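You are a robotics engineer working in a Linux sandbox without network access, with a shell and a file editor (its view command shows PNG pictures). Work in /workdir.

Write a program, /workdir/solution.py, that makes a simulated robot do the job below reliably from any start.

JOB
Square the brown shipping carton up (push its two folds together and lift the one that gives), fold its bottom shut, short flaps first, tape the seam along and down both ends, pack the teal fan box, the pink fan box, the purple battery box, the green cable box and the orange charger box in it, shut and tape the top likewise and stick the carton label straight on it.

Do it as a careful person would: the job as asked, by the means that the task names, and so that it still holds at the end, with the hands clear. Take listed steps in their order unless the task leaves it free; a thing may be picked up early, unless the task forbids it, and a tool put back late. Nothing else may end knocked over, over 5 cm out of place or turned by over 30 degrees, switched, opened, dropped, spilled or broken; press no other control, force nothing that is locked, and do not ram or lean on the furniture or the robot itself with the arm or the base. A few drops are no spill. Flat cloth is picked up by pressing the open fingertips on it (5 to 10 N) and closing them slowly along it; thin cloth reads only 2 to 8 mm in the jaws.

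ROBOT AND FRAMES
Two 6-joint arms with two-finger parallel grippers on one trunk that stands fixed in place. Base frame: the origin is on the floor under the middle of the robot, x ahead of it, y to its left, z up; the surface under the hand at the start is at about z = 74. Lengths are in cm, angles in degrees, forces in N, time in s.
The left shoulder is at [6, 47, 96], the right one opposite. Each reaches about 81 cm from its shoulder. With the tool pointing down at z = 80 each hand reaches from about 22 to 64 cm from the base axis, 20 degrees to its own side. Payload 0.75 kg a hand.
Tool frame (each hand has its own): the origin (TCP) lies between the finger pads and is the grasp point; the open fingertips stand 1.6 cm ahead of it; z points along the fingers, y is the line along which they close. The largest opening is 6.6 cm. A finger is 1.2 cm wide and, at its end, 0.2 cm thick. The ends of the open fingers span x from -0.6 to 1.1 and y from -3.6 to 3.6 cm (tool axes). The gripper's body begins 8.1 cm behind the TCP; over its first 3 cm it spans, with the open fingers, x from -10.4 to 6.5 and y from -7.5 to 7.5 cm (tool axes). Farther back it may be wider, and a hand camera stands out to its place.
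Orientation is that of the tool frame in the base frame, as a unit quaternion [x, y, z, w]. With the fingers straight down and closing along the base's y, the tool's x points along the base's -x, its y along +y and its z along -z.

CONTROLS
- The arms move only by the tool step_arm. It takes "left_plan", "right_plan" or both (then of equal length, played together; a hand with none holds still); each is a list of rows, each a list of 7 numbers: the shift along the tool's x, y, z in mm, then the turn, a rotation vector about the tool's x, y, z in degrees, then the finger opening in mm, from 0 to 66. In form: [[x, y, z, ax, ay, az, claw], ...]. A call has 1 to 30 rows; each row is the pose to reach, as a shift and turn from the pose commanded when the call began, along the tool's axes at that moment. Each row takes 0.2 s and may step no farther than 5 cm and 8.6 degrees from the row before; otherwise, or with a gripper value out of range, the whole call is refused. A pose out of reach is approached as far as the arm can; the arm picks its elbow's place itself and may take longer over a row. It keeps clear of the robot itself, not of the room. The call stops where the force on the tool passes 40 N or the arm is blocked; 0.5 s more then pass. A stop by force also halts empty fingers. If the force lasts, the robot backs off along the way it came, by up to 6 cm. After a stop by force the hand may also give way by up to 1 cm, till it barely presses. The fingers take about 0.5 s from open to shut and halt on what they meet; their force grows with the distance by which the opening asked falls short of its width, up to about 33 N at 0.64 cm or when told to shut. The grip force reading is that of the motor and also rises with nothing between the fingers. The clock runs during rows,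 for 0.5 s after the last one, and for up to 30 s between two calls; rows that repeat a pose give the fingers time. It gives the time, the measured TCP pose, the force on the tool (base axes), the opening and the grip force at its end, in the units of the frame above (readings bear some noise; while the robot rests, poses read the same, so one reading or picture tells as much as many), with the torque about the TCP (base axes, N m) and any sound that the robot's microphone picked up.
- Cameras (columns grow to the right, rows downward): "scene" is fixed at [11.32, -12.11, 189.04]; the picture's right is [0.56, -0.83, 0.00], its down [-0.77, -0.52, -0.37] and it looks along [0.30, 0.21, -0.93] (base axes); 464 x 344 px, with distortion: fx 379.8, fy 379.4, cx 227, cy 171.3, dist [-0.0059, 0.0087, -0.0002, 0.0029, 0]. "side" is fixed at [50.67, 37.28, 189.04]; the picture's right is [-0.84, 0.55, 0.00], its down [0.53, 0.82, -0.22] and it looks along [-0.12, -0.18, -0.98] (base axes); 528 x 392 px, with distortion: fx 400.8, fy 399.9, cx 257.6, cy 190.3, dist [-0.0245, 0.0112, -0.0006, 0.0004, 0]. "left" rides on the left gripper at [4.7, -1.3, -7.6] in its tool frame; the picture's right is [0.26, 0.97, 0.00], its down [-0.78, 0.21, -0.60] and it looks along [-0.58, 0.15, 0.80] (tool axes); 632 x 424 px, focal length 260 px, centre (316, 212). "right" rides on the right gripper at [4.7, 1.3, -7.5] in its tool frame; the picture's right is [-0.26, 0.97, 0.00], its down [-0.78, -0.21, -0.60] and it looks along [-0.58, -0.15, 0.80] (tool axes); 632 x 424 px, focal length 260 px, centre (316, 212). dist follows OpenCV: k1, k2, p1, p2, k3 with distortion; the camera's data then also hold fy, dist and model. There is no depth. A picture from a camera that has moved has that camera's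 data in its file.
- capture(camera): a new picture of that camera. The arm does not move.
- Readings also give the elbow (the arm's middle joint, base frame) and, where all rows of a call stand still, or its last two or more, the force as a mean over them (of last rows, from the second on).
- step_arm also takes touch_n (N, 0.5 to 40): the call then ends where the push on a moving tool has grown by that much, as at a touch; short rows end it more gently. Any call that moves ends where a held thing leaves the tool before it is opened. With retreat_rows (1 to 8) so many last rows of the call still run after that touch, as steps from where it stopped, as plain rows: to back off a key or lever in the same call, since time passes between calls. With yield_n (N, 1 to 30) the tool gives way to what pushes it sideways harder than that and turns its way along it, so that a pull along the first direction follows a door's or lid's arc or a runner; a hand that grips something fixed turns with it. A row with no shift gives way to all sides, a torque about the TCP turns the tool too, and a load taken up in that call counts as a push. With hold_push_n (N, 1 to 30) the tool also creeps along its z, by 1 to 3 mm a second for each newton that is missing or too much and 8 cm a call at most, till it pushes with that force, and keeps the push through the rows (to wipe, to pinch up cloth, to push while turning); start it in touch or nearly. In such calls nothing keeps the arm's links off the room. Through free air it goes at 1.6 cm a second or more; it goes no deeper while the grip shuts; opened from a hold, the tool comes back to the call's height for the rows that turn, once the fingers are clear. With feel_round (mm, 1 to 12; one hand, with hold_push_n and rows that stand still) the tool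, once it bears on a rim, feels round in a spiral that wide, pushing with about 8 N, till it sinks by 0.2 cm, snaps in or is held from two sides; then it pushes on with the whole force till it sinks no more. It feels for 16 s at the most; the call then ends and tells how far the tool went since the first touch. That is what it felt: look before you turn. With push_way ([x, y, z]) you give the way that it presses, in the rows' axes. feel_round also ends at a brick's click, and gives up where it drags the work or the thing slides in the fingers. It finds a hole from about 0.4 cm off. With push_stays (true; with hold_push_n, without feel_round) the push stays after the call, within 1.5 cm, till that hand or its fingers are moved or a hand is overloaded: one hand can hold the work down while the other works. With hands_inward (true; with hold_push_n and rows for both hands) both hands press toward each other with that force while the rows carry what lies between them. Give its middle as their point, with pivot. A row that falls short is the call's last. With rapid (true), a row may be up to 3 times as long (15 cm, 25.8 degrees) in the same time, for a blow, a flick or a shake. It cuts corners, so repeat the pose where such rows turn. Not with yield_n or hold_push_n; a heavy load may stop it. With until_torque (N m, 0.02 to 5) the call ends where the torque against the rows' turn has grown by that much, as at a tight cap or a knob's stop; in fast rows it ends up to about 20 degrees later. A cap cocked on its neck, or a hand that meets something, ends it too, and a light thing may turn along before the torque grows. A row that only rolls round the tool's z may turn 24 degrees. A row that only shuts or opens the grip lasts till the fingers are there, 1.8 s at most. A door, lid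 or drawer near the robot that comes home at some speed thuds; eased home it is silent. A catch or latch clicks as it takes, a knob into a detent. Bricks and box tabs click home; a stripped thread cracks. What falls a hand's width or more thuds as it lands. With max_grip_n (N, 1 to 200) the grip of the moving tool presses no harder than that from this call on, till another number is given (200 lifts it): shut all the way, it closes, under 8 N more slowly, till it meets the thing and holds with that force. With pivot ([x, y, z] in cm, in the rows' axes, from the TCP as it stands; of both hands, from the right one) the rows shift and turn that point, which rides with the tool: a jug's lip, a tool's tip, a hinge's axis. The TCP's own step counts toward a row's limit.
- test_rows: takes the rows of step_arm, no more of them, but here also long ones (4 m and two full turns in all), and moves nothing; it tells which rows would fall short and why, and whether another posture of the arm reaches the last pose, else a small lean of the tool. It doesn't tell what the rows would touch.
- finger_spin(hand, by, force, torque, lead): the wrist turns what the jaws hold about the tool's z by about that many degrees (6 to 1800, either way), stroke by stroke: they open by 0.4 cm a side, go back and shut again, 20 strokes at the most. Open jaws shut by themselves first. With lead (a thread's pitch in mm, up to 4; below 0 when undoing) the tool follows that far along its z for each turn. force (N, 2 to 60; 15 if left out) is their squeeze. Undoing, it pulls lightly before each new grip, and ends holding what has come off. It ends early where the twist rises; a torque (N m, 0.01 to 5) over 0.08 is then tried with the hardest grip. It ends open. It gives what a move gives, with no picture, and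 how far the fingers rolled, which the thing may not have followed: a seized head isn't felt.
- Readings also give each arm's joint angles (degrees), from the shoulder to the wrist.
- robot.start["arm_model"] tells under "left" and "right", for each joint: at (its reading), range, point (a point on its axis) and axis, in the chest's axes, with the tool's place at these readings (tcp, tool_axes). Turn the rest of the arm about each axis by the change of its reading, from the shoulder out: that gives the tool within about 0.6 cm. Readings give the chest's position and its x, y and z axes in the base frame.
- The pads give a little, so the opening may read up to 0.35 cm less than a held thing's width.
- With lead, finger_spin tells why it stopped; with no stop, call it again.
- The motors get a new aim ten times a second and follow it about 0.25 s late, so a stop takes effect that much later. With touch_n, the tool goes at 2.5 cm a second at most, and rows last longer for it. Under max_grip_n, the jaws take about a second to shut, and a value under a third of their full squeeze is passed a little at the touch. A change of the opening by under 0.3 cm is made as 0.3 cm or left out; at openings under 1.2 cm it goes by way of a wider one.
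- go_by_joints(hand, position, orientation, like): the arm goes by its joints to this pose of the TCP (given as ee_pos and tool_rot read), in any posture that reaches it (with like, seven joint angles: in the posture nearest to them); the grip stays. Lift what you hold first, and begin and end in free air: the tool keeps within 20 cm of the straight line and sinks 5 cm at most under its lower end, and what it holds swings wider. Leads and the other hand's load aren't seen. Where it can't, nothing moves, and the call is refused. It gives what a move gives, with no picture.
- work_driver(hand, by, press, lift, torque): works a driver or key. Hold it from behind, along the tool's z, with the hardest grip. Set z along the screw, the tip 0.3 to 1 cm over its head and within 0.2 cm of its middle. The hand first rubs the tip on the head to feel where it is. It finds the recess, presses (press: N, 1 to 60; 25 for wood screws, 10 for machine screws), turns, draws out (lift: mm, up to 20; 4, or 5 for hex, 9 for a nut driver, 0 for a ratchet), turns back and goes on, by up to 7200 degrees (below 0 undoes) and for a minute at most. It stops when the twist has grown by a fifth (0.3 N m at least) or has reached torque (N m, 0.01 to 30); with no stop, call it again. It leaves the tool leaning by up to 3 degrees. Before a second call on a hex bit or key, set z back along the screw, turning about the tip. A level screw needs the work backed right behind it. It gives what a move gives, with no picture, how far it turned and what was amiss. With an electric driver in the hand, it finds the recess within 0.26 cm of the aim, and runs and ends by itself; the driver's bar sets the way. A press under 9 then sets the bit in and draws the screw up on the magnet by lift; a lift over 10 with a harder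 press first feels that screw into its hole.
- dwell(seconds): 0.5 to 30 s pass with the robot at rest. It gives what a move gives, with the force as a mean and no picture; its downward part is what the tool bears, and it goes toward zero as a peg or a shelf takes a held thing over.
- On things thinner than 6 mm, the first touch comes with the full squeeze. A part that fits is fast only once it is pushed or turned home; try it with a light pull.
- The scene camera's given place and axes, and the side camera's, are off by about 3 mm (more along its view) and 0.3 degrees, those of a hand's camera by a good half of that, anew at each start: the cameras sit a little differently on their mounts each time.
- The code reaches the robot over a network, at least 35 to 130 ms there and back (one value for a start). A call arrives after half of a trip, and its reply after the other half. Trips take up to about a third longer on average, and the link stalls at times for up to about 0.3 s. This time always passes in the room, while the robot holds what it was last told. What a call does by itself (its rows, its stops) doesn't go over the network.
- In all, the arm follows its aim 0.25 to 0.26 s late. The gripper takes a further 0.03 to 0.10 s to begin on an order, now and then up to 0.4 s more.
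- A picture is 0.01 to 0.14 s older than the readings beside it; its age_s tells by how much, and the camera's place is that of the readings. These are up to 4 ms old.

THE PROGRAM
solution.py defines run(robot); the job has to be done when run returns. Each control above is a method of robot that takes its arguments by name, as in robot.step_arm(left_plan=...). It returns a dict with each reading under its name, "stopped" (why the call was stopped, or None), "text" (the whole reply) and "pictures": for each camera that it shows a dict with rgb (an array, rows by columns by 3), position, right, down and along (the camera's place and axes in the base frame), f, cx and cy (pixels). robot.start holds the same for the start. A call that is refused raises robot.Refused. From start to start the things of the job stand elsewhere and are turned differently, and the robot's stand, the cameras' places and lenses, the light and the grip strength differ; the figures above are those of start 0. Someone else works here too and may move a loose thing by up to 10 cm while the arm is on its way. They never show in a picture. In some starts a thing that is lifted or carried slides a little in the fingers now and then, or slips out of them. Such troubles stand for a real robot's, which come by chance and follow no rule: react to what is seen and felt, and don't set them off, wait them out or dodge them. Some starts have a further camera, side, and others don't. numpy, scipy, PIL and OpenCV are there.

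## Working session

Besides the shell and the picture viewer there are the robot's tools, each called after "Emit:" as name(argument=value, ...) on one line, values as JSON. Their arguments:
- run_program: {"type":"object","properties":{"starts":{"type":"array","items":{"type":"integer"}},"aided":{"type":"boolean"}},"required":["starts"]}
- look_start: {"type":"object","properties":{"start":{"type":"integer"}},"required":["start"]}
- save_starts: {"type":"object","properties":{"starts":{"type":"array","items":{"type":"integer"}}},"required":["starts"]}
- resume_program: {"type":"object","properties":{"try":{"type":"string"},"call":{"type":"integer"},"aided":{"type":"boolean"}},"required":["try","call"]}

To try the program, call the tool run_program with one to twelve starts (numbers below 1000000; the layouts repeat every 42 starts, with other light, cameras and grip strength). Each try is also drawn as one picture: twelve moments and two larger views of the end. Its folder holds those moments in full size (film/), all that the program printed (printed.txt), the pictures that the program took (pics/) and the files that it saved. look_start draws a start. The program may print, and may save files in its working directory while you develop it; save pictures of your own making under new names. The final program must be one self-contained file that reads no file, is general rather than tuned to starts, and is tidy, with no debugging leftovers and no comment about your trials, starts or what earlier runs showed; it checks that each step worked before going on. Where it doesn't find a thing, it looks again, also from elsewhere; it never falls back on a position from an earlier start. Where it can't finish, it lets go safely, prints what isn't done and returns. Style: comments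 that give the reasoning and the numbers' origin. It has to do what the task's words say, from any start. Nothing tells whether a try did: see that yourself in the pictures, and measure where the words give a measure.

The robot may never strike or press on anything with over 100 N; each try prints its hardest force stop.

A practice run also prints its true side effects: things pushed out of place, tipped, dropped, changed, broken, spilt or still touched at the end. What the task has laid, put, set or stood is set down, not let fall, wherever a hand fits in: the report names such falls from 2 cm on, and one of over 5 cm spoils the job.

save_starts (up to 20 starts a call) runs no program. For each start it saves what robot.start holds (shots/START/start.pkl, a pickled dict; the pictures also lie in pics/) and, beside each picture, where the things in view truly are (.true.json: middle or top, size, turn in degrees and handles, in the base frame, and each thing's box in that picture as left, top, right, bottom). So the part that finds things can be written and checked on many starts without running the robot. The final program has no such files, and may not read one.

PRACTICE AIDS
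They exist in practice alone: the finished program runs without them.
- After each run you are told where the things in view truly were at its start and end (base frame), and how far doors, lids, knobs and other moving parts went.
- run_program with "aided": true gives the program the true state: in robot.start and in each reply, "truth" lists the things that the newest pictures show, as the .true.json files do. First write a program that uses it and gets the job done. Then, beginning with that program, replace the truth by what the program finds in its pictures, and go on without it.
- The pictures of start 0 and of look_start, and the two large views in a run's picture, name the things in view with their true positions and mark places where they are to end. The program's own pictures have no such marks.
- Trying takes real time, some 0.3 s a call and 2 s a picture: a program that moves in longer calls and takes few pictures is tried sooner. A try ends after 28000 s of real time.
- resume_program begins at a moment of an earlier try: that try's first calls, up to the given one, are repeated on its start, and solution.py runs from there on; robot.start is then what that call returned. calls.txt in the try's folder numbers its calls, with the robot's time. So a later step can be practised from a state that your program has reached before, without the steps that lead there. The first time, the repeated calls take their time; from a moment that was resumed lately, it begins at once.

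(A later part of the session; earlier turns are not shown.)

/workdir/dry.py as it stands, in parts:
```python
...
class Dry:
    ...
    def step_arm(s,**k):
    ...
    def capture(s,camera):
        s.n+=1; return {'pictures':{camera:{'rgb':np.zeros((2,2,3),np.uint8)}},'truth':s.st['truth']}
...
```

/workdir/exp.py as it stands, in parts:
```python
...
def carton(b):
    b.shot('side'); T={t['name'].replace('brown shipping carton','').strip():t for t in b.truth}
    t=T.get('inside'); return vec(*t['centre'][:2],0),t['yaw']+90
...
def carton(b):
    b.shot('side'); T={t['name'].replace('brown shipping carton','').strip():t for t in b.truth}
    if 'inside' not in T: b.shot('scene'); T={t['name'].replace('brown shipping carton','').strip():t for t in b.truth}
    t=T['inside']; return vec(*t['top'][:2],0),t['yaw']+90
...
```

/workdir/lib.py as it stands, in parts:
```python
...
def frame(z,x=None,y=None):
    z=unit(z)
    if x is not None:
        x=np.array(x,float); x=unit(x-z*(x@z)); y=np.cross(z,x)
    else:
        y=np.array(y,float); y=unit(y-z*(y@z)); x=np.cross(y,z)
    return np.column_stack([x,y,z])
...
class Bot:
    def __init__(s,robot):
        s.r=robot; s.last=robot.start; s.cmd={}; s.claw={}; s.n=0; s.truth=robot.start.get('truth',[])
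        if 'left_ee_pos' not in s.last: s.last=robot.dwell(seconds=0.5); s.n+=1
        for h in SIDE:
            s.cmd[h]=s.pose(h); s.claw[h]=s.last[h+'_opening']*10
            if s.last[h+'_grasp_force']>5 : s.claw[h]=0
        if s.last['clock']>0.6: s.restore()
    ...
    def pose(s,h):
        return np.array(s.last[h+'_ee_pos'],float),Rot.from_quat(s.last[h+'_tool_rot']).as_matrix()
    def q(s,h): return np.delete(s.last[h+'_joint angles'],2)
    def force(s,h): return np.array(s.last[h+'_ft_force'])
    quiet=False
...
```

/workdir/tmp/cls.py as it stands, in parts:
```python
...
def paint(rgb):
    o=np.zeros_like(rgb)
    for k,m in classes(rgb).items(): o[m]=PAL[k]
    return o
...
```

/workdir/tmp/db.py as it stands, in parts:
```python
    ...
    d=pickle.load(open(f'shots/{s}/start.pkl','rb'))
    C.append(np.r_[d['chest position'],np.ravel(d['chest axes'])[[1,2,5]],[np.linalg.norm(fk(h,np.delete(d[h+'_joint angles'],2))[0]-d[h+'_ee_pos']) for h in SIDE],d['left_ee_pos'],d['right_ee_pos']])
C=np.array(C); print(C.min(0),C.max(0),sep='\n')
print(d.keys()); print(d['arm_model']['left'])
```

View /workdir/tmp/m1.png

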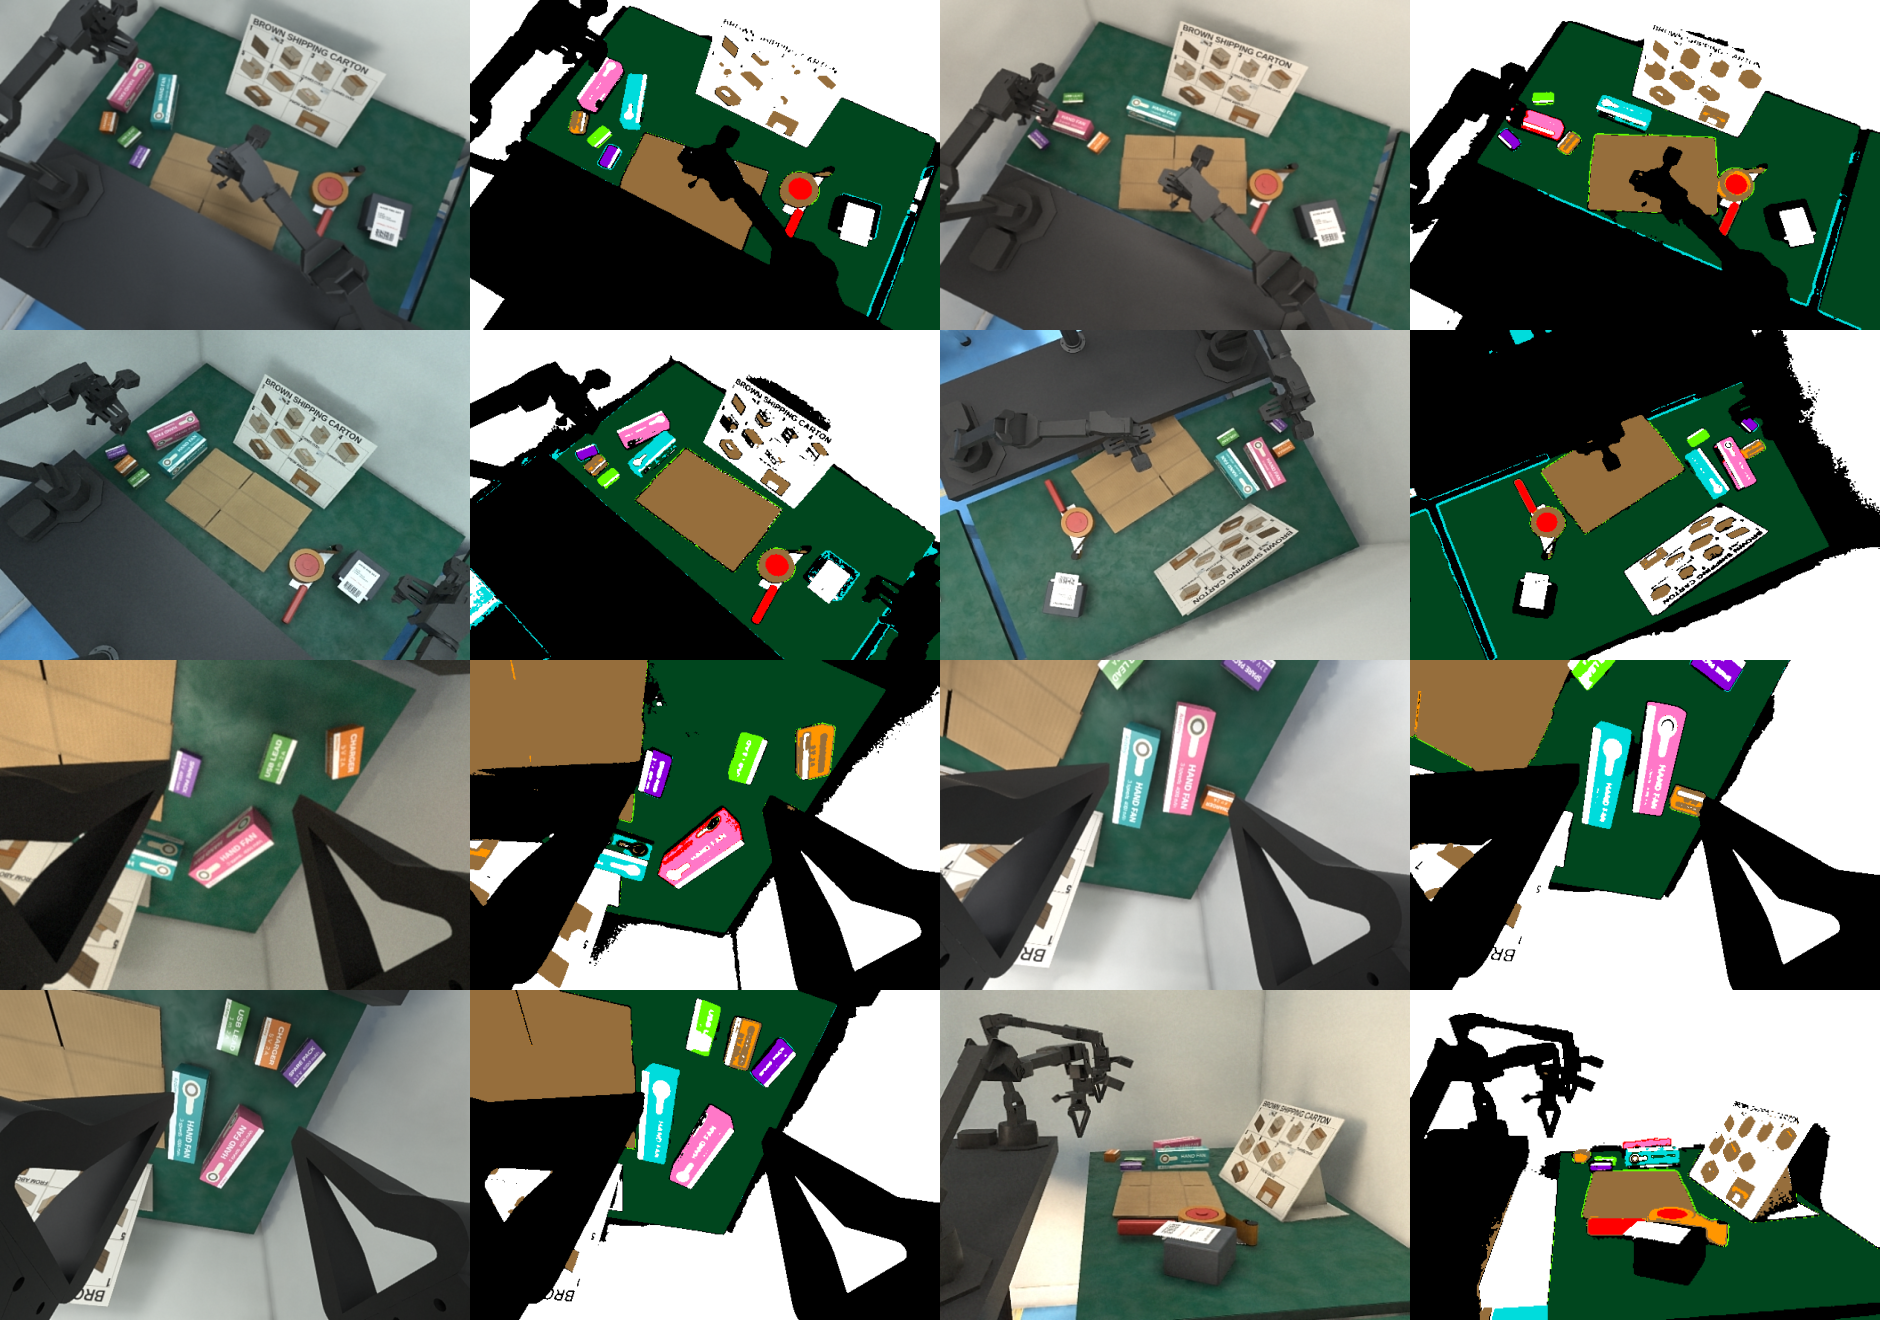

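```bash
mkdir -p /workdir/src && cd /workdir && cat > src/1_arms.py <<'E'
"""Squares, tapes, packs, shuts and labels the shipping carton.

Lengths are in cm, angles in degrees, forces in N, all in the base frame unless said otherwise.
"""
import itertools
from dataclasses import dataclass, field, replace

import cv2
import numpy as np
from scipy.optimize import minimize
from scipy.spatial.transform import Rotation


class Trouble(Exception):
    """A step that cannot be finished."""


# ---------------------------------------------------------------------------------------------
# Geometry
# ---------------------------------------------------------------------------------------------

X, Y, Z = np.eye(3)
TABLE = 74.0


def vec(*values):
    return np.array(values, float)


def unit(v):
    return v / np.linalg.norm(v)


def turned(rotvec):
    """The rotation matrix of a rotation vector in degrees."""
    return cv2.Rodrigues(np.radians(np.asarray(rotvec, float)))[0]


def rot(axis, degrees):
    return turned(axis * degrees)


def rotvec(matrix):
    return Rotation.from_matrix(matrix).as_rotvec(degrees=True)


def sin(degrees):
    return np.sin(np.radians(degrees))


def cos(degrees):
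    return np.cos(np.radians(degrees))


def wrap(degrees, period=360):
    return (degrees + period / 2) % period - period / 2


def heading(v):
    return np.degrees(np.arctan2(v[1], v[0]))


@dataclass(frozen=True)
class Place:
    """A level frame on the table. Called with (x, y, height) it gives that point in the base frame."""
    x: float
    y: float
    yaw: float = 0.0

    @property
    def axes(self):
        return rot(Z, self.yaw)

    def __call__(self, x=0.0, y=0.0, z=0.0):
        return vec(self.x, self.y, TABLE) + self.axes @ vec(x, y, z)

    def local(self, points):
        return (points - self()) @ self.axes

    def moved(self, x=0.0, y=0.0, yaw=0.0):
        return Place(*self(x, y)[:2], self.yaw + yaw)

    def toward(self, other, share):
        return Place(*(a + (b - a) * share for a, b in zip(vars(self).values(), vars(other).values())))

    def distance(self, other):
        return np.hypot(self.x - other.x, self.y - other.y)


# ---------------------------------------------------------------------------------------------
# The arms
# ---------------------------------------------------------------------------------------------

# Links and joint ranges as robot.start["arm_model"] gives them. Its third joint never moves.
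UPPER_ARM, UPPER_ARM_LEAN, FOREARM, HAND = 30.594, 11.31, 30.0, 20.0
JOINT_RANGE = np.array([[-175, 175], [-104, 70], [2, 178], [-175, 175], [-105, 126], [-175, 175]])
LEVEL = np.column_stack([-Z, Y, X])  # the tool pointing ahead, its small camera underneath

# The joints are springs with friction: N m per radian, from how far they give under a known push,
# and the degrees by which each stays behind its aim.
STIFFNESS = vec(77, 265, 260, 44, 96, 10)
FRICTION_LAG = vec(0.17, 0.55, 0.27, 0.12, 0.2, 0.22)

TCP = vec(0, 0, 0)
TIP = vec(0, 0, 1.7)  # the fingertips, in the tool's axes
OPEN = 6.6


def pointing(azimuth, dip, roll=0):
    """Tool axes: pointing to that azimuth and so far below level. At roll 0 the fingers close level."""
    return rot(Z, azimuth) @ rot(Y, dip) @ LEVEL @ rot(Z, roll)


DOWN = pointing(0, 90)


@dataclass(frozen=True)
class Way:
    """A station on a hand's path: the point `at` of the tool stands at `point` and pushes with `push`."""
    point: np.ndarray
    axes: np.ndarray
    claw: float = None
    push: np.ndarray = field(default_factory=lambda: np.zeros(3))
    at: np.ndarray = field(default_factory=TIP.copy)

    @property
    def tcp(self):
        return self.point - self.axes @ self.at

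    def shifted(self, by, **changes):
        return replace(self, point=self.point + by, **changes)

    def backed(self, by, **changes):
        return self.shifted(-by * self.axes[:, 2], **changes)

    def toward(self, other, share):
        """On the straight way to the other station, turning about that one's tool point."""
        start = self.tcp + self.axes @ other.at
        return replace(other, point=start + (other.point - start) * share,
                       axes=self.axes @ turned(rotvec(self.axes.T @ other.axes) * share),
                       push=self.push + (other.push - self.push) * share)


class Arm:
    """One arm. Its poses are true ones: the readings with the joints' offsets put right."""

    def __init__(self, name):
        self.name = name
        self.side = 1 if name == "left" else -1  # the sign of y on this arm's side
        self.shoulder = vec(6, 47 * self.side, 96)
        self.offset = np.zeros(6)  # true minus read joint angles
        self.mount = np.zeros(6)   # shift and turn of the camera on the hand
        self.sag = np.zeros(6)     # where the joints come to rest in free air, less their aim
        self.sense = np.zeros(6)   # the way each joint last turned
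        self.load = None           # weight and centre (tool axes) of a heavy thing in the hand

    def read(self, reply):
        self.angles = np.delete(reply[self.name + "_joint angles"], 2)
        self.reading = (vec(*reply[self.name + "_ee_pos"]),
                        Rotation.from_quat(reply[self.name + "_tool_rot"]).as_matrix())
        self.opening = reply[self.name + "_opening"]
        self.force = vec(*reply[self.name + "_ft_force"])

    def restart(self, claw):
        """Goes on from where the arm stands, as the robot does after a stop."""
        self.sent = self.reading
        self.command = self.angles.astype(float)
        self.aim = self.wanted = self.angles + self.offset
        self.sense = np.zeros(6)
        self.way = replace(self.here(), claw=claw)

    def here(self, at=TIP):
        tcp, axes = self.forward(self.angles + self.offset)
        return Way(tcp + axes @ at, axes, at=at)

    def chain(self, q):
        """Each joint's axis and a point on it, and the tool's axes."""
        m = -self.side
        base = rot(Z, m * q[0])
        elbow = self.shoulder + base @ rot(Y, q[1] + UPPER_ARM_LEAN) @ Z * UPPER_ARM
        fore = base @ rot(Y, q[1] + q[2] - 90)
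        wrist = elbow + fore @ X * FOREARM
        rolled = fore @ rot(X, m * q[3])
        tool = rolled @ rot(Y, q[4]) @ rot(X, m * q[5]) @ LEVEL
        axes = np.array([m * Z, base @ Y, base @ Y, m * fore @ X, rolled @ Y, m * tool @ Z])
        return axes, np.array([self.shoulder, self.shoulder, elbow, wrist, wrist, wrist]), tool

    def forward(self, q):
        _, points, tool = self.chain(q)
        return points[-1] + tool @ Z * HAND, tool

    def solve(self, way, spare=1.0):
        """Joint angles with the wrist bent downward, as it starts; None if under `spare` is left."""
        m = -self.side
        wrist = way.tcp - way.axes @ Z * HAND - self.shoulder
        out, span = np.hypot(*wrist[:2]), np.linalg.norm(wrist)
        if not 8 < span < UPPER_ARM + FOREARM - 0.2 * spare:
            return None
        rise = np.degrees(np.arctan2(wrist[2], out)
                          + np.arccos((UPPER_ARM ** 2 + span ** 2 - FOREARM ** 2) / (2 * UPPER_ARM * span)))
        slope = np.degrees(np.arctan2(wrist[2] - UPPER_ARM * sin(rise), out - UPPER_ARM * cos(rise)))
        w = (rot(Z, heading(wrist)) @ rot(Y, -slope)).T @ way.axes @ LEVEL.T
        shoulder = 90 - rise - UPPER_ARM_LEAN
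        q = vec(m * heading(wrist), shoulder, 90 - shoulder - slope, m * heading((-w[2, 0], w[1, 0])),
                np.degrees(np.arccos(np.clip(w[0, 0], -1, 1))), m * heading((w[0, 2], w[0, 1])))
        inside = (q > JOINT_RANGE[:, 0] + 4 * spare) & (q < JOINT_RANGE[:, 1] - 4 * spare)
        return q if inside.all() else None

    def joints(self, way):
        q = self.solve(way)
        if q is None:
            raise Trouble(f"the {self.name} hand does not reach {np.round(way.point)}")
        return q

    def give(self, q, way):
        """The degrees by which the joints must be aimed beyond q for the push and the load."""
        axes, points, tool = self.chain(q)
        tcp = points[-1] + tool @ Z * HAND
        forces = [(way.push, way.at)] + ([(self.load[0] * Z, self.load[1])] if self.load else [])
        torque = sum((np.cross(tcp + tool @ at - points, f) * axes).sum(1) / 100 for f, at in forces)
        return np.degrees(torque / STIFFNESS)

    def command_for(self, q, way):
        """The joint angles to ask for, so that the joints truly get to q."""
        wanted = q + self.give(q, way) - self.sag
        change = wanted - self.wanted
        self.sense = np.where(np.abs(change) > 0.02, np.sign(change), self.sense)
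        self.aim, self.way, self.wanted = q, way, wanted
        return wanted + FRICTION_LAG * self.sense - self.offset


class Arms:
    """Moves both arms along stations, in rows that step_arm takes."""

    ROW_SHIFT, ROW_TURN, ROWS = 4.8, 8.3, 30  # a little under the limits of step_arm

    def __init__(self, robot):
        self.robot = robot
        self.left, self.right = self.both = Arm("left"), Arm("right")
        self.heard = []
        self.take(robot.start)
        for arm in self.both:
            arm.restart(min(arm.opening, OPEN))

    def take(self, reply):
        self.stopped = reply["stopped"]
        self.heard += [str(value) for key, value in reply.items() if "heard" in key]
        for arm in self.both:
            arm.read(reply)

    def zero(self):
        """Rows count from a commanded pose that no reading shows; go_by_joints sets it outright."""
        for arm in self.both:
            position, axes = arm.reading
            self.take(self.robot.go_by_joints(
                hand=arm.name, position=position.tolist(),
                orientation=Rotation.from_matrix(axes).as_quat().tolist()))
            arm.restart(arm.way.claw)
            arm.sent = position, axes

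    def move(self, paths, step=3.0, turn=7.0, hold=0, swing=False, touching=False, **options):
        """Takes each arm of `paths` through its stations, at `step` cm and `turn` degrees a row.

        With `swing` the joints turn evenly instead of the tool going straight. Unless a hand pushes
        or is `touching`, what it falls short at the end is made good in the moves that follow.
        """
        paths = {arm: path if isinstance(path, list) else [path] for arm, path in paths.items()}
        commands = {arm: [] for arm in paths}
        for leg in range(max(map(len, paths.values()))):
            ends, count = {}, 1
            for arm, path in paths.items():
                end = path[min(leg, len(path) - 1)]
                end = replace(end, claw=arm.way.claw) if end.claw is None else end
                ends[arm] = arm.way, arm.aim, end, arm.joints(end)
                count = max(count, np.linalg.norm(end.point - arm.way.toward(end, 0).point) / step,
                            np.linalg.norm(rotvec(arm.way.axes.T @ end.axes)) / turn,
                            np.linalg.norm(end.push - arm.way.push) / 4,
                            np.abs(ends[arm][3] - arm.aim).max() / 14)
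            count = int(np.ceil(count - 1e-6))
            for arm, (start, q_start, end, q_end) in ends.items():
                for share in np.arange(1, count + 1) / count:
                    way = start.toward(end, share)
                    q = q_start + (q_end - q_start) * share if swing else arm.joints(way)
                    commands[arm].append((arm.command_for(q, way), way.claw))
        self.play({arm: rows + rows[-1:] * hold for arm, rows in commands.items()}, **options)
        for arm in paths:
            if not (self.stopped or touching or arm.way.push.any()):
                arm.sag += 0.8 * np.clip(arm.angles + arm.offset - arm.aim, -1.5, 1.5)
        if self.stopped and "touch_n" not in options:
            raise Trouble(f"the arm was stopped: {self.stopped}")

    def play(self, commands, **options):
        """Sends rows of joint angles and openings, split where a row would be too long."""
        rows = {arm: [] for arm in commands}
        for row in zip(*commands.values()):
            for count in itertools.count(1):
                parts = {arm: [arm.forward(arm.command + (q - arm.command) * k / count)
                               for k in range(1, count + 1)] for arm, (q, _) in zip(commands, row)}
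                if count > 30 or all(self.short([(rows[arm] or [arm.sent])[-1]] + poses)
                                     for arm, poses in parts.items()):
                    break
            for arm, (q, claw) in zip(commands, row):
                rows[arm] += [(*pose, claw) for pose in parts[arm]]
                arm.command = q
        for first in range(0, len(rows[arm]), self.ROWS):
            plans = {}
            for arm in commands:
                origin, axes = arm.sent
                chunk = rows[arm][first:first + self.ROWS]
                plans[arm.name + "_plan"] = [
                    np.r_[(p - origin) @ axes * 10, rotvec(axes.T @ r), claw * 10].tolist() for p, r, claw in chunk]
                arm.sent = chunk[-1][:2]
            self.take(self.robot.step_arm(**plans, **options))
            if self.stopped:
                for arm in commands:
                    arm.restart(arm.way.claw)
                return

    def short(self, poses):
        return all(np.linalg.norm(b[0] - a[0]) < self.ROW_SHIFT
                   and np.linalg.norm(rotvec(a[1].T @ b[1])) < self.ROW_TURN for a, b in zip(poses, poses[1:]))

    def settle(self, *arms, within=0.25):
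        """Repeats the last station until the hands truly stand there."""
        for _ in range(3):
            if all(np.linalg.norm(arm.here(arm.way.at).point - arm.way.point) < within for arm in arms):
                return
            self.move({arm: arm.way for arm in arms})

    def grip(self, claw, *arms, **options):
        """Opens or shuts the fingers; such a row lasts until they are there."""
        for arm in arms:
            arm.way = replace(arm.way, claw=claw)
        self.take(self.robot.step_arm(**{arm.name + "_plan": [[0] * 6 + [claw * 10]] for arm in arms}, **options))
E
cat > src/2_eyes.py <<'E'


# ---------------------------------------------------------------------------------------------
# Seeing
# ---------------------------------------------------------------------------------------------

def block(size, centre=(0, 0, 0)):
    """Points along the edges of a box."""
    grid = np.array(list(itertools.product((-1, -0.5, 0, 0.5, 1), repeat=3)))
    return grid[(np.abs(grid) == 1).sum(1) >= 2] * size / 2 + centre


def disc(radius, centre):
    return np.array([vec(cos(a), sin(a), 0) * radius + centre for a in range(0, 360, 20)])


def placed(place, *parts):
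    return [place() + part @ place.axes.T for part in parts]


class View:
    """A picture with its camera's pose, and its pixels sorted by colour."""

    def __init__(self, picture, white):
        self.rgb = picture["rgb"]
        self.position = vec(*picture["position"])
        self.axes = np.column_stack([picture["right"], picture["down"], picture["along"]])
        self.focal = vec(picture["f"], picture.get("fy", picture["f"]))
        self.centre = vec(picture["cx"], picture["cy"])
        self.lens = picture.get("dist", np.zeros(5))
        self.white = white
        self.masks, self.sums = {}, {}

    def project(self, points):
        """Pixel coordinates (a pixel's middle is at .5) and depth."""
        local = (points - self.position) @ self.axes
        x, y = (local[:, :2] / np.maximum(local[:, 2:], 0.1)).T
        k1, k2, p1, p2, k3 = self.lens
        r = np.minimum(x * x + y * y, 1.5)
        scale = 1 + r * (k1 + r * (k2 + r * k3))
        bent = np.column_stack([x * scale + 2 * p1 * x * y + p2 * (r + 2 * x * x),
                                y * scale + p1 * (r + 2 * y * y) + 2 * p2 * x * y])
        return bent * self.focal + self.centre, local[:, 2]

    def sample(self, image, points):
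        """The image's values at these points (rows by columns by 3); 0 where they are out of view."""
        pixels, depth = self.project(points.reshape(-1, 3))
        pixels[depth < 2] = -10
        pixels = (np.clip(pixels, -10, 2000) - 0.5).astype(np.float32).reshape(*points.shape[:2], 2)
        return cv2.remap(image.astype(np.float32), pixels, None, cv2.INTER_LINEAR)

    @property
    def balanced(self):
        return cv2.GaussianBlur((self.rgb / self.white).astype(np.float32), (0, 0), 0.6)

    def mask(self, *colours):
        """Pixels of any of these colours. The hue bands lie midway between the things' own hues."""
        if not self.masks:
            hue, saturation, value = cv2.split(cv2.cvtColor(self.balanced, cv2.COLOR_RGB2HSV))
            coloured = (saturation > 0.24) & (saturation * value > 0.06)
            bands = dict(red=(350, 373), brown=(13, 55), green=(65, 130), table=(130, 168), teal=(168, 205),
                         purple=(245, 300), pink=(300, 350))
            self.masks = {name: coloured & ((hue - a) % 360 < b - a) for name, (a, b) in bands.items()}
            self.masks["orange"] = self.masks["brown"] & (hue < 30) & (saturation > 0.5)
            self.masks["white"] = ~coloured & (value > 0.62)
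            self.masks["dark"] = ~coloured & (value <= 0.62)
        return np.any([self.masks[colour] for colour in colours], axis=0)

    def votes(self, paint):
        """+1 on the thing's colours, -1 on those that it cannot have, 0 on what may hide it."""
        return self.mask(*paint[0]).astype(np.float32) - self.mask(*paint[1])

    def covered(self, paint, part):
        """The sum of the votes inside the outline of a convex part, to a fraction of a pixel."""
        if paint not in self.sums:
            self.sums[paint] = np.pad(np.cumsum(self.votes(paint), axis=1), ((0, 0), (1, 1)))
        sums = self.sums[paint]
        pixels, depth = self.project(part)
        if (depth > 2).sum() < 3:
            return 0.0
        a = cv2.convexHull(pixels[depth > 2].astype(np.float32))[:, 0].astype(float)
        b = np.roll(a, 1, axis=0)
        y = np.arange(max(0, np.ceil(a[:, 1].min() * 2 - 0.5)), min(len(sums) * 2, a[:, 1].max() * 2 - 0.5)) / 2 + 0.25
        share = (y[:, None] - a[:, 1]) / (b[:, 1] - a[:, 1] + 1e-9)
        x, crosses = a[:, 0] + share * (b[:, 0] - a[:, 0]), (share >= 0) & (share <= 1)
        ends = np.clip([np.where(crosses, x, 1e4).min(1), np.where(crosses, x, -1e4).max(1)], 0, sums.shape[1] - 2)
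        row, column = y.astype(int), ends.astype(int)
        at_ends = sums[row, column] + (ends - column) * (sums[row, column + 1] - sums[row, column])
        return float((at_ends[1] - at_ends[0]).sum() / 2)


def fit(views, paint, shape, guess, spread):
    """The numbers for which the outline of shape(*numbers) covers the thing's colours best.

    `spread` is how far each number may be from its guess: a coarse scan of that range keeps the
    simplex search that follows off a neighbour's edge.
    """
    guess, spread = vec(*guess), vec(*spread)

    def cost(scaled):
        parts = shape(*(guess + scaled * spread))
        return 1e-3 * scaled @ scaled - sum(view.covered(paint, part) for view in views for part in parts)

    best = np.zeros(len(guess))
    for width in (1.0, 0.4):
        for axis in np.eye(len(guess)):
            best = min((best + axis * k for k in np.linspace(-width, width, 9)), key=cost)
    for size in (0.2, 0.05):
        best = minimize(cost, best, method="Nelder-Mead", options=dict(
            initial_simplex=np.vstack([best, best + size * np.eye(len(guess))]), xatol=0.004, fatol=1e9)).x
    return guess + best * spread


def evidence(views, paint, parts):
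    """The share of the known pixels in the outline that are the thing's, and how many cm2 these are."""
    good = bad = area = 0.0
    for view in views:
        own = sum(view.covered((paint[0], ("none",)), part) for part in parts)
        good, bad = good + own, bad - sum(view.covered((("none",), paint[1]), part) for part in parts)
        area = max(area, own * (np.linalg.norm(parts[0].mean(0) - view.position) / view.focal[0]) ** 2)
    return good / max(good + bad, 1), area


class Eyes:
    """Takes pictures and puts their cameras where they truly are."""

    def __init__(self, robot, arms):
        self.robot, self.arms = robot, arms
        self.white = {name: self.white_of(picture["rgb"]) for name, picture in robot.start["pictures"].items()}
        self.fixed = [name for name in self.white if name not in ("left", "right")]
        self.shift = {name: np.zeros(2) for name in self.fixed}

    @staticmethod
    def white_of(rgb):
        """A camera's white: the brightest of the nearly grey pixels, which are paper or wall."""
        pixels = rgb.reshape(-1, 3).astype(float)
        grey = pixels[pixels.min(1) > 0.72 * pixels.max(1)]
        low, high = np.percentile(grey.sum(1), [88, 98])
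        return grey[(grey.sum(1) >= low) & (grey.sum(1) <= high)].mean(0)

    def picture(self, name):
        return self.robot.capture(camera=name)["pictures"][name]

    def room(self):
        """New views from the fixed cameras."""
        views = [View(self.picture(name), self.white[name]) for name in self.fixed]
        for name, view in zip(self.fixed, views):
            view.centre += self.shift[name]
        return views

    def hand(self, arm):
        view = View(self.picture(arm.name), self.white[arm.name])
        view.position, view.axes = self.true_camera(arm, arm.angles, view, arm.offset, arm.mount)
        return view

    @staticmethod
    def true_camera(arm, angles, view, offset, mount):
        (read, read_axes), (true, true_axes) = arm.forward(angles), arm.forward(angles + offset)
        change = true_axes @ read_axes.T
        return true + change @ (view.position - read) + true_axes @ mount[:3], change @ view.axes @ turned(mount[3:])

    # Postures in which both hand cameras see the leaflet ahead, with the wrists bent so differently
    # that each joint's offset shows.
    CALIBRATION_POSTURES = np.array([[65, -25, 143, -76, 47, 91], [52, 8, 89, -29, 49, 18], [25, -2, 113, 56, 32, -74],
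                                     [70, -29, 143, -90, 34, -83], [82, 1, 122, -72, 73, -43]], float)
    # Expected size of the six offsets and of the camera's shift and turn, from the robot's description.
    CALIBRATION_SPREAD = vec(1.5, 0.4, 0.4, 2.5, 2.5, 2.5, 0.17, 0.17, 0.17, 0.17, 0.17, 0.17)

    def calibrate(self):
        """Finds the joints' offsets as those with which the rays to the same specks meet."""
        shots = []
        for posture in self.CALIBRATION_POSTURES:
            self.arms.move({arm: Way(*arm.forward(posture), OPEN, at=TCP) for arm in self.arms.both},
                           step=4, turn=8, swing=True, hold=1)
            for arm in self.arms.both:
                shots.append((arm, arm.angles, View(self.picture(arm.name), self.white[arm.name])))
        unknowns = self.adjust(shots, *self.match(shots))
        for arm, values in zip(self.arms.both, unknowns.reshape(2, 12)):
            arm.offset, arm.mount = values[:6], values[6:]
            arm.aim, arm.wanted = arm.aim + arm.offset, arm.wanted + arm.offset
            arm.way = Way(*arm.forward(arm.aim), OPEN, at=TCP)
            self.white[arm.name] = np.median([self.white_of(v.rgb) for a, _, v in shots if a is arm], axis=0)

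    @staticmethod
    def match(shots):
        """Specks seen in three or more shots: for each sighting its speck, its shot and its ray's slopes."""
        sift, matcher = cv2.SIFT_create(contrastThreshold=0.02, enable_precise_upscale=True), cv2.BFMatcher()
        slopes, looks = [], []
        for _, _, view in shots:
            points, look = sift.detectAndCompute(cv2.cvtColor(view.rgb, cv2.COLOR_RGB2GRAY), None)
            slopes.append((np.array([p.pt for p in points]) + 0.5 - view.centre) / view.focal)
            looks.append(np.sqrt(look / look.sum(1, keepdims=True)))
        groups = {}
        for i, j in itertools.combinations(range(len(shots)), 2):
            pairs = np.array([(m.queryIdx, m.trainIdx) for m, second in matcher.knnMatch(looks[i], looks[j], k=2)
                              if m.distance < 0.75 * second.distance]).reshape(-1, 2).astype(int)
            # Specks on the fingers stay put in the picture and tell nothing.
            pairs = pairs[np.linalg.norm(slopes[i][pairs[:, 0]] - slopes[j][pairs[:, 1]], axis=1) > 0.01]
            if len(pairs) < 12:
                continue
            _, agree = cv2.findEssentialMat(slopes[i][pairs[:, 0]], slopes[j][pairs[:, 1]], np.eye(3),
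                                            cv2.RANSAC, 0.999, 0.003)
            if agree is not None and agree.sum() >= 12:
                for a, b in pairs[agree.ravel() > 0]:
                    group = groups.get((i, a), frozenset({(i, a)})) | groups.get((j, b), frozenset({(j, b)}))
                    groups.update(dict.fromkeys(group, group))
        tracks = [g for g in set(groups.values()) if 3 <= len(g) == len({shot for shot, _ in g})]
        if len(tracks) < 30:
            raise Trouble("the hand cameras show too little to calibrate the arms by")
        seen = np.array([(k, shot, *slopes[shot][point]) for k, track in enumerate(tracks) for shot, point in track])
        return seen[:, 0].astype(int), seen[:, 1].astype(int), seen[:, 2:]

    def adjust(self, shots, speck, shot, slopes):
        """Bundle adjustment by Gauss-Newton steps; `width` is the miss (a slope) beyond which a sighting fades."""
        spread = np.tile(self.CALIBRATION_SPREAD, 2)
        unknowns = np.zeros(24)

        def cameras(values):
            own = dict(zip(self.arms.both, values.reshape(2, 12)))
            poses = [self.true_camera(arm, angles, view, own[arm][:6], own[arm][6:]) for arm, angles, view in shots]
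            return np.array([p for p, _ in poses])[shot], np.array([a for _, a in poses])[shot]

        def misses(origin, axes, points):
            local = np.einsum("nji,nj->ni", axes, points[speck] - origin)
            depth = np.maximum(local[:, 2:], 3)
            return local[:, :2] / depth - slopes, depth

        def per_speck(values):
            total = np.zeros((speck.max() + 1, *values.shape[1:]))
            np.add.at(total, speck, values)
            return total

        for width in vec(25, 15, 10, 6, 4, 3, 2, 2, 1.5, 1, 1, 1) / 260:
            origin, axes = cameras(unknowns)
            rays = np.einsum("nij,nj->ni", axes, np.c_[slopes, np.ones(len(slopes))])
            across = np.eye(3) - rays[:, :, None] * rays[:, None, :] / (rays ** 2).sum(1)[:, None, None]
            trust = np.ones(len(rays))
            for _ in range(5):
                weighted = across * (trust + 1e-6)[:, None, None]
                points = np.linalg.solve(per_speck(weighted) + 1e-9 * np.eye(3), per_speck(weighted @ origin[..., None]))[..., 0]
                miss, depth = misses(origin, axes, points)
                trust = (depth[:, 0] > 12) / (1 + (miss ** 2).sum(1) / width ** 2) ** 2
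            weight = (np.sqrt(trust * (per_speck(trust)[speck] > 1.5)) / (width / 2))[:, None, None]
            by_point = weight * np.stack([misses(origin, axes, points + 1e-3 * d)[0] - miss for d in np.eye(3)], 2) / 1e-3
            by_unknown = weight * np.stack([misses(*cameras(unknowns + 1e-3 * d), points)[0] - miss
                                            for d in np.eye(24)], 2) / 1e-3
            # The specks' own places are solved for and taken out (Schur complement).
            rest = np.concatenate([by_unknown, weight * miss[..., None]], axis=2)
            transposed = by_point.transpose(0, 2, 1)
            follow = np.linalg.solve(per_speck(transposed @ by_point) + 1e-6 * np.eye(3), per_speck(transposed @ rest))
            rest = (rest - by_point @ follow[speck]).reshape(-1, 25)
            unknowns -= np.linalg.solve(rest[:, :24].T @ rest[:, :24] + np.diag(spread ** -2),
                                        rest[:, :24].T @ rest[:, 24] + unknowns / spread ** 2)
        if (trust > 0.25).mean() < 0.4:
            raise Trouble("the hand cameras' pictures do not agree with one another")
        return unknowns
E
sed -i 's/self.masks\["dark"\] = ~coloured & (value <= 0.62)/self.masks["dark"] = ~coloured \& (value <= 0.62)\n            self.masks["none"] = np.zeros_like(coloured)/' src/2_eyes.py
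cat > build.sh <<'E'
#!/bin/bash
cd /workdir; cat src/[0-9]_*.py > job.py; python3 -c "import job"
E
chmod +x build.sh; ./build.sh
cat > solution.py <<'E'
import sys
sys.path.insert(0,'/workdir')
from job import *
import pickle,time
np.set_printoptions(precision=2,suppress=True,linewidth=200)
def run(robot):
    arms=Arms(robot); eyes=Eyes(robot,arms)
    arms.zero()
    pics=[]; P=eyes.picture
    def picture(n):
        r=robot.capture(camera=n); pics.append((n,r['pictures'][n],r.get('truth'),{a.name:a.angles for a in arms.both})); return r['pictures'][n]
    eyes.picture=picture
    t=time.process_time()
    eyes.calibrate(); print('cpu',time.process_time()-t)
    for a in arms.both: print(a.offset,a.mount)
    def err(tag):
        print(tag,*[f"{a.here(a.way.at).point-a.way.point} {rotvec(a.here().axes@a.way.axes.T)}" for a in arms.both])
    arms.move({a:Way(vec(30,a.side*45,105),DOWN) for a in arms.both},swing=True); err('park')
    eyes.room(); [eyes.hand(a) for a in arms.both]
    for p in ((38,36,96),(38,25,96),(38,25,90),(38,25.5,90),(38,25.5,86),(38.3,25,86),(38.3,25,83),(45,20,96),(30,15,96),(30,15,88),(30,15,95)):
        arms.move({a:Way(vec(*p)*[1,a.side,1],DOWN) for a in arms.both},step=2); err(p)
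        if p[2]==96: [eyes.hand(a) for a in arms.both]
    pickle.dump({'pics':pics,'arms':{a.name:(a.offset,a.mount) for a in arms.both},'white':eyes.white},open('cal.pkl','wb'))
E
```

```text
(no output)
```

Emit:
run_program(starts=[0,13])

```text
start 0: the program ran to its end; ended at 43 s after 41 calls; force stops 0; side effects: none; picture: runs/062_start0/film.png
truly, at the start (base frame, cm): brown shipping carton middle [40.9, 17.8, 74.2], turned -93.0 degrees; teal fan box middle [38.7, 37.8, 77.3], turned -7.0 degrees; brown shipping carton inside top [36.4, 18.0, 83.3], turned -93.0 degrees; pink fan box middle [48.0, 48.9, 77.3], turned 175.0 degrees; purple battery box middle [23.4, 54.9, 75.2], turned -101.0 degrees; green cable box middle [45.5, 59.1, 75.2], turned 5.0 degrees; orange charger box middle [31.3, 58.6, 75.7], turned -82.0 degrees; carton label middle [45.5, -39.3, 81.5], turned -68.0 degrees; brown shipping carton back bottom flap middle [30.4, 0.3, 75.2], turned to 0.0 degrees (shut 90.0, open 0.0); brown shipping carton back wall middle [40.0, -0.2, 75.2], turned to 178.0 degrees (shut 90.0, open 0.0); brown shipping carton front bottom flap middle [31.3, 18.2, 74.2], turned to 0.0 degrees (shut 90.0, open 0.0); brown shipping carton left bottom flap middle [31.8, 21.7, 74.9], turned to 0.0 degrees (shut 90.0, open 0.0); brown shipping carton back top flap middle [49.6, -0.7, 75.2], turned to 0.0 degrees (shut 90.0, open 0.0); brown shipping carton left wall middle [41.1, 21.3, 74.9], turned to 2.0 degrees (shut 90.0, open 0.0); brown shipping carton front top flap middle [50.5, 17.3, 74.2], turned to 0.0 degrees (shut 90.0, open 0.0); red tape gun middle [39.1, -21.9, 76.9], turned 2.0 degrees
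truly, at the end (base frame, cm): teal fan box middle [38.7, 37.8, 77.3], turned -7.0 degrees; brown shipping carton inside top [36.4, 18.0, 83.3], turned -93.0 degrees; pink fan box middle [48.0, 48.9, 77.3], turned 175.0 degrees; purple battery box middle [23.4, 54.9, 75.2], turned -101.0 degrees; green cable box middle [45.5, 59.1, 75.2], turned 5.0 degrees; orange charger box middle [31.3, 58.6, 75.7], turned -82.0 degrees; carton label middle [45.5, -39.3, 81.5], turned -68.0 degrees; brown shipping carton front bottom flap middle [31.3, 18.2, 74.2], turned to 0.0 degrees (shut 90.0, open 0.0); brown shipping carton left bottom flap middle [31.8, 21.7, 74.9], turned to 0.0 degrees (shut 90.0, open 0.0); red tape gun middle [39.1, -21.9, 76.9], turned 2.0 degrees; brown shipping carton left wall middle [41.1, 21.3, 74.9], turned to 2.0 degrees (shut 90.0, open 0.0); brown shipping carton right bottom flap middle [30.6, -3.3, 74.5], turned to -0.0 degrees (shut 90.0, open 0.0); brown shipping carton back bottom flap middle [30.4, 0.3, 75.2], turned to 0.0 degrees (shut 90.0, open 0.0); brown shipping carton back wall middle [40.0, -0.2, 75.2], turned to 178.0 degrees (shut 90.0, open 0.0); brown shipping carton left top flap middle [50.3, 20.8, 74.9], turned to 0.0 degrees (shut 90.0, open 0.0); brown shipping carton front top flap middle [50.5, 17.3, 74.2], turned to 0.0 degrees (shut 90.0, open 0.0)
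truly, parts that move: brown shipping carton back bottom flap turns from 90 (shut) to 0 (open) degrees: 0 at the start, 0 to 0 on the way, 0 at the end; brown shipping carton back wall turns from 90 (shut) to 0 (open) degrees: 178 at the start, 178 to 178 on the way, 178 at the end; brown shipping carton front bottom flap turns from 90 (shut) to 0 (open) degrees: 0 at the start, 0 to 0 on the way, 0 at the end; brown shipping carton left bottom flap turns from 90 (shut) to 0 (open) degrees: 0 at the start, 0 to 0 on the way, 0 at the end; brown shipping carton back top flap turns from 90 (shut) to 0 (open) degrees: 0 at the start, 0 to 0 on the way, 0 at the end; brown shipping carton left wall turns from 90 (shut) to 0 (open) degrees: 2 at the start, 2 to 2 on the way, 2 at the end; brown shipping carton front top flap turns from 90 (shut) to 0 (open) degrees: 0 at the start, 0 to 0 on the way, 0 at the end; brown shipping carton left top flap turns from 90 (shut) to 0 (open) degrees: 0 at the start, 0 to 0 on the way, 0 at the end
cpu 2.210096389
[ 0.04  0.33 -0.06  1.06 -0.66 -3.3 ] [ 0.04 -0.18  0.15  0.16 -0.    0.03]
[-1.2   0.12  0.36  2.51  0.73 -0.79] [ 0.06 -0.16  0.1   0.03 -0.09 -0.05]
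park [-0.06  0.1   0.05] [ 0.34 -0.02 -0.13] [-0.08 -0.19  0.11] [-0.15 -0.5  -0.12]
(38, 36, 96) [-0.12  0.04 -0.24] [0.05 0.31 0.58] [-0.06  0.23 -0.23] [-0.07  0.52 -0.14]
(38, 25, 96) [ 0.03  0.01 -0.02] [0.07 0.21 0.08] [ 0.05 -0.06 -0.09] [-0.33  0.15  0.33]
(38, 25, 90) [ 0.18 -0.05  0.14] [-0.19 -0.34 -0.05] [0.15 0.14 0.17] [ 0.24 -0.18  0.04]
(38, 25.5, 90) [ 0.01 -0.1  -0.17] [0.09 0.07 0.05] [ 0.15 -0.18 -0.2 ] [ 0.07  0.06 -0.06]
(38, 25.5, 86) [0.09 0.09 0.18] [-0.33 -0.25 -0.15] [-0.03  0.07  0.2 ] [ 0.11 -0.15 -0.32]
(38.3, 25, 86) [-0.19  0.13 -0.1 ] [ 0.19  0.37 -0.11] [-0.16 -0.16 -0.19] [-0.11  0.18 -0.12]
(38.3, 25, 83) [ 0.07 -0.06  0.04] [ 0.1  -0.06  0.18] [0.18 0.24 0.2 ] [ 0.22 -0.32  0.48]
(45, 20, 96) [-0.1  -0.1  -0.31] [0.13 0.29 0.17] [-0.12 -0.13 -0.29] [-0.03  0.23 -0.43]
(30, 15, 96) [ 0.19 -0.06  0.14] [ 0.09 -0.1  -0.27] [0.1  0.15 0.1 ] [-0.22  0.05  0.51]
(30, 15, 88) [-0.   -0.15  0.28] [-0.69 -0.23 -0.12] [0.01 0.09 0.16] [ 0.48 -0.35 -0.62]
(30, 15, 95) [-0.2   0.17 -0.46] [ 0.51  0.33 -0.05] [-0.07 -0.12 -0.3 ] [-0.45  0.59  0.53]

start 13: the program ran to its end; ended at 43 s after 41 calls; force stops 0; side effects: none; picture: runs/062_start13/film.png
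truly, at the start (base frame, cm): brown shipping carton middle [31.7, 21.4, 74.2], turned -85.0 degrees; teal fan box middle [54.3, 35.9, 77.3], turned 176.0 degrees; brown shipping carton inside top [27.3, 21.0, 83.3], turned -85.0 degrees; pink fan box middle [52.5, 50.7, 77.3], turned -108.0 degrees; purple battery box middle [24.6, 47.3, 75.2], turned 79.0 degrees; green cable box middle [35.6, 38.8, 75.2], turned -166.0 degrees; orange charger box middle [32.9, 48.0, 75.7], turned -128.0 degrees; carton label middle [59.6, -34.6, 81.5], turned -96.0 degrees; brown shipping carton back wall middle [33.1, 3.4, 75.2], turned to 178.0 degrees (shut 90.0, open 0.0); brown shipping carton back bottom flap middle [23.5, 2.7, 75.2], turned to 0.0 degrees (shut 90.0, open 0.0); brown shipping carton right wall middle [33.4, -0.1, 74.5], turned to 2.0 degrees (shut 90.0, open 0.0); brown shipping carton right bottom flap middle [24.2, -0.8, 74.5], turned to -0.0 degrees (shut 90.0, open 0.0); brown shipping carton back top flap middle [42.7, 4.2, 75.2], turned to 0.0 degrees (shut 90.0, open 0.0); brown shipping carton right top flap middle [42.6, 0.7, 74.5], turned to -0.0 degrees (shut 90.0, open 0.0); brown shipping carton front bottom flap middle [22.1, 20.6, 74.2], turned to 0.0 degrees (shut 90.0, open 0.0); brown shipping carton left wall middle [31.4, 24.9, 74.9], turned to 2.0 degrees (shut 90.0, open 0.0)
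truly, at the end (base frame, cm): teal fan box middle [54.3, 35.9, 77.3], turned 176.0 degrees; brown shipping carton inside top [27.3, 21.0, 83.3], turned -85.0 degrees; pink fan box middle [52.5, 50.7, 77.3], turned -108.0 degrees; purple battery box middle [24.6, 47.3, 75.2], turned 79.0 degrees; green cable box middle [35.6, 38.8, 75.2], turned -166.0 degrees; orange charger box middle [32.9, 48.0, 75.7], turned -128.0 degrees; carton label middle [59.6, -34.6, 81.5], turned -96.0 degrees; brown shipping carton left wall middle [31.4, 24.9, 74.9], turned to 2.0 degrees (shut 90.0, open 0.0); brown shipping carton front bottom flap middle [22.1, 20.6, 74.2], turned to 0.0 degrees (shut 90.0, open 0.0); brown shipping carton left bottom flap middle [22.2, 24.1, 74.9], turned to 0.0 degrees (shut 90.0, open 0.0); brown shipping carton back wall middle [33.1, 3.4, 75.2], turned to 178.0 degrees (shut 90.0, open 0.0); brown shipping carton back bottom flap middle [23.5, 2.7, 75.2], turned to 0.0 degrees (shut 90.0, open 0.0); red tape gun middle [39.1, -28.4, 76.9], turned 11.0 degrees; brown shipping carton front top flap middle [41.3, 22.1, 74.2], turned to 0.0 degrees (shut 90.0, open 0.0); brown shipping carton left top flap middle [40.6, 25.6, 74.9], turned to 0.0 degrees (shut 90.0, open 0.0); brown shipping carton right bottom flap middle [24.2, -0.8, 74.5], turned to -0.0 degrees (shut 90.0, open 0.0)
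truly, parts that move: brown shipping carton back wall turns from 90 (shut) to 0 (open) degrees: 178 at the start, 178 to 178 on the way, 178 at the end; brown shipping carton back bottom flap turns from 90 (shut) to 0 (open) degrees: 0 at the start, 0 to 0 on the way, 0 at the end; brown shipping carton right wall turns from 90 (shut) to 0 (open) degrees: 2 at the start, 2 to 2 on the way, 2 at the end; brown shipping carton right bottom flap turns from 90 (shut) to 0 (open) degrees: -0 at the start, -0 to -0 on the way, -0 at the end; brown shipping carton back top flap turns from 90 (shut) to 0 (open) degrees: 0 at the start, 0 to 0 on the way, 0 at the end; brown shipping carton right top flap turns from 90 (shut) to 0 (open) degrees: -0 at the start, -0 to -0 on the way, -0 at the end; brown shipping carton front bottom flap turns from 90 (shut) to 0 (open) degrees: 0 at the start, 0 to 0 on the way, 0 at the end; brown shipping carton left wall turns from 90 (shut) to 0 (open) degrees: 2 at the start, 2 to 2 on the way, 2 at the end
cpu 2.485388932
[-0.19  0.    0.2   2.01 -2.23  2.28] [ 0.02  0.04 -0.04  0.09  0.   -0.02]
[-1.42  0.17 -0.19  2.22  1.54  1.35] [ 0.29  0.1  -0.01  0.12  0.06  0.05]
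park [0.07 0.12 0.23] [ 0.35 -0.55 -0.12] [ 0.05 -0.07  0.2 ] [ 0.05 -0.38  0.14]
(38, 36, 96) [-0.02  0.15 -0.28] [-0.07  0.42  0.23] [-0.21  0.08  0.02] [ 0.06  0.46 -0.32]
(38, 25, 96) [-0.19 -0.04 -0.15] [ 0.09  0.15 -0.23] [ 0.07  0.19 -0.11] [-0.37 -0.12  0.53]
(38, 25, 90) [ 0.16 -0.16  0.23] [-0.   -0.15  0.33] [0.16 0.02 0.09] [ 0.16  0.12 -0.55]
(38, 25.5, 90) [ 0.04 -0.   -0.14] [-0.15 -0.05 -0.28] [-0.05 -0.04 -0.26] [-0.09 -0.16  0.42]
(38, 25.5, 86) [0.07 0.06 0.15] [-0.12 -0.31 -0.08] [-0.03 -0.11  0.19] [ 0.12 -0.15 -0.47]
(38.3, 25, 86) [-0.11  0.07 -0.2 ] [ 0.39  0.43 -0.08] [-0.01  0.06 -0.02] [ 0.27  0.08 -0.03]
(38.3, 25, 83) [ 0.2  -0.15  0.18] [ 0.05 -0.06  0.22] [0.01 0.16 0.06] [ 0.13 -0.02  0.07]
(45, 20, 96) [-0.15 -0.05 -0.38] [-0.21  0.24  0.01] [-0.05 -0.16 -0.26] [-0.63  0.07  0.09]
(30, 15, 96) [ 0.04 -0.09  0.02] [ 0.11 -0.02 -0.15] [ 0.15  0.11 -0.16] [0.1  0.32 0.06]
(30, 15, 88) [ 0.1  -0.01  0.29] [-0.34 -0.25  0.17] [0.1  0.1  0.27] [ 0.11 -0.5  -0.29]
(30, 15, 95) [-0.14  0.02 -0.24] [ 0.32  0.37 -0.2 ] [-0.17 -0.2  -0.21] [-0.14  0.49  0.55]
```

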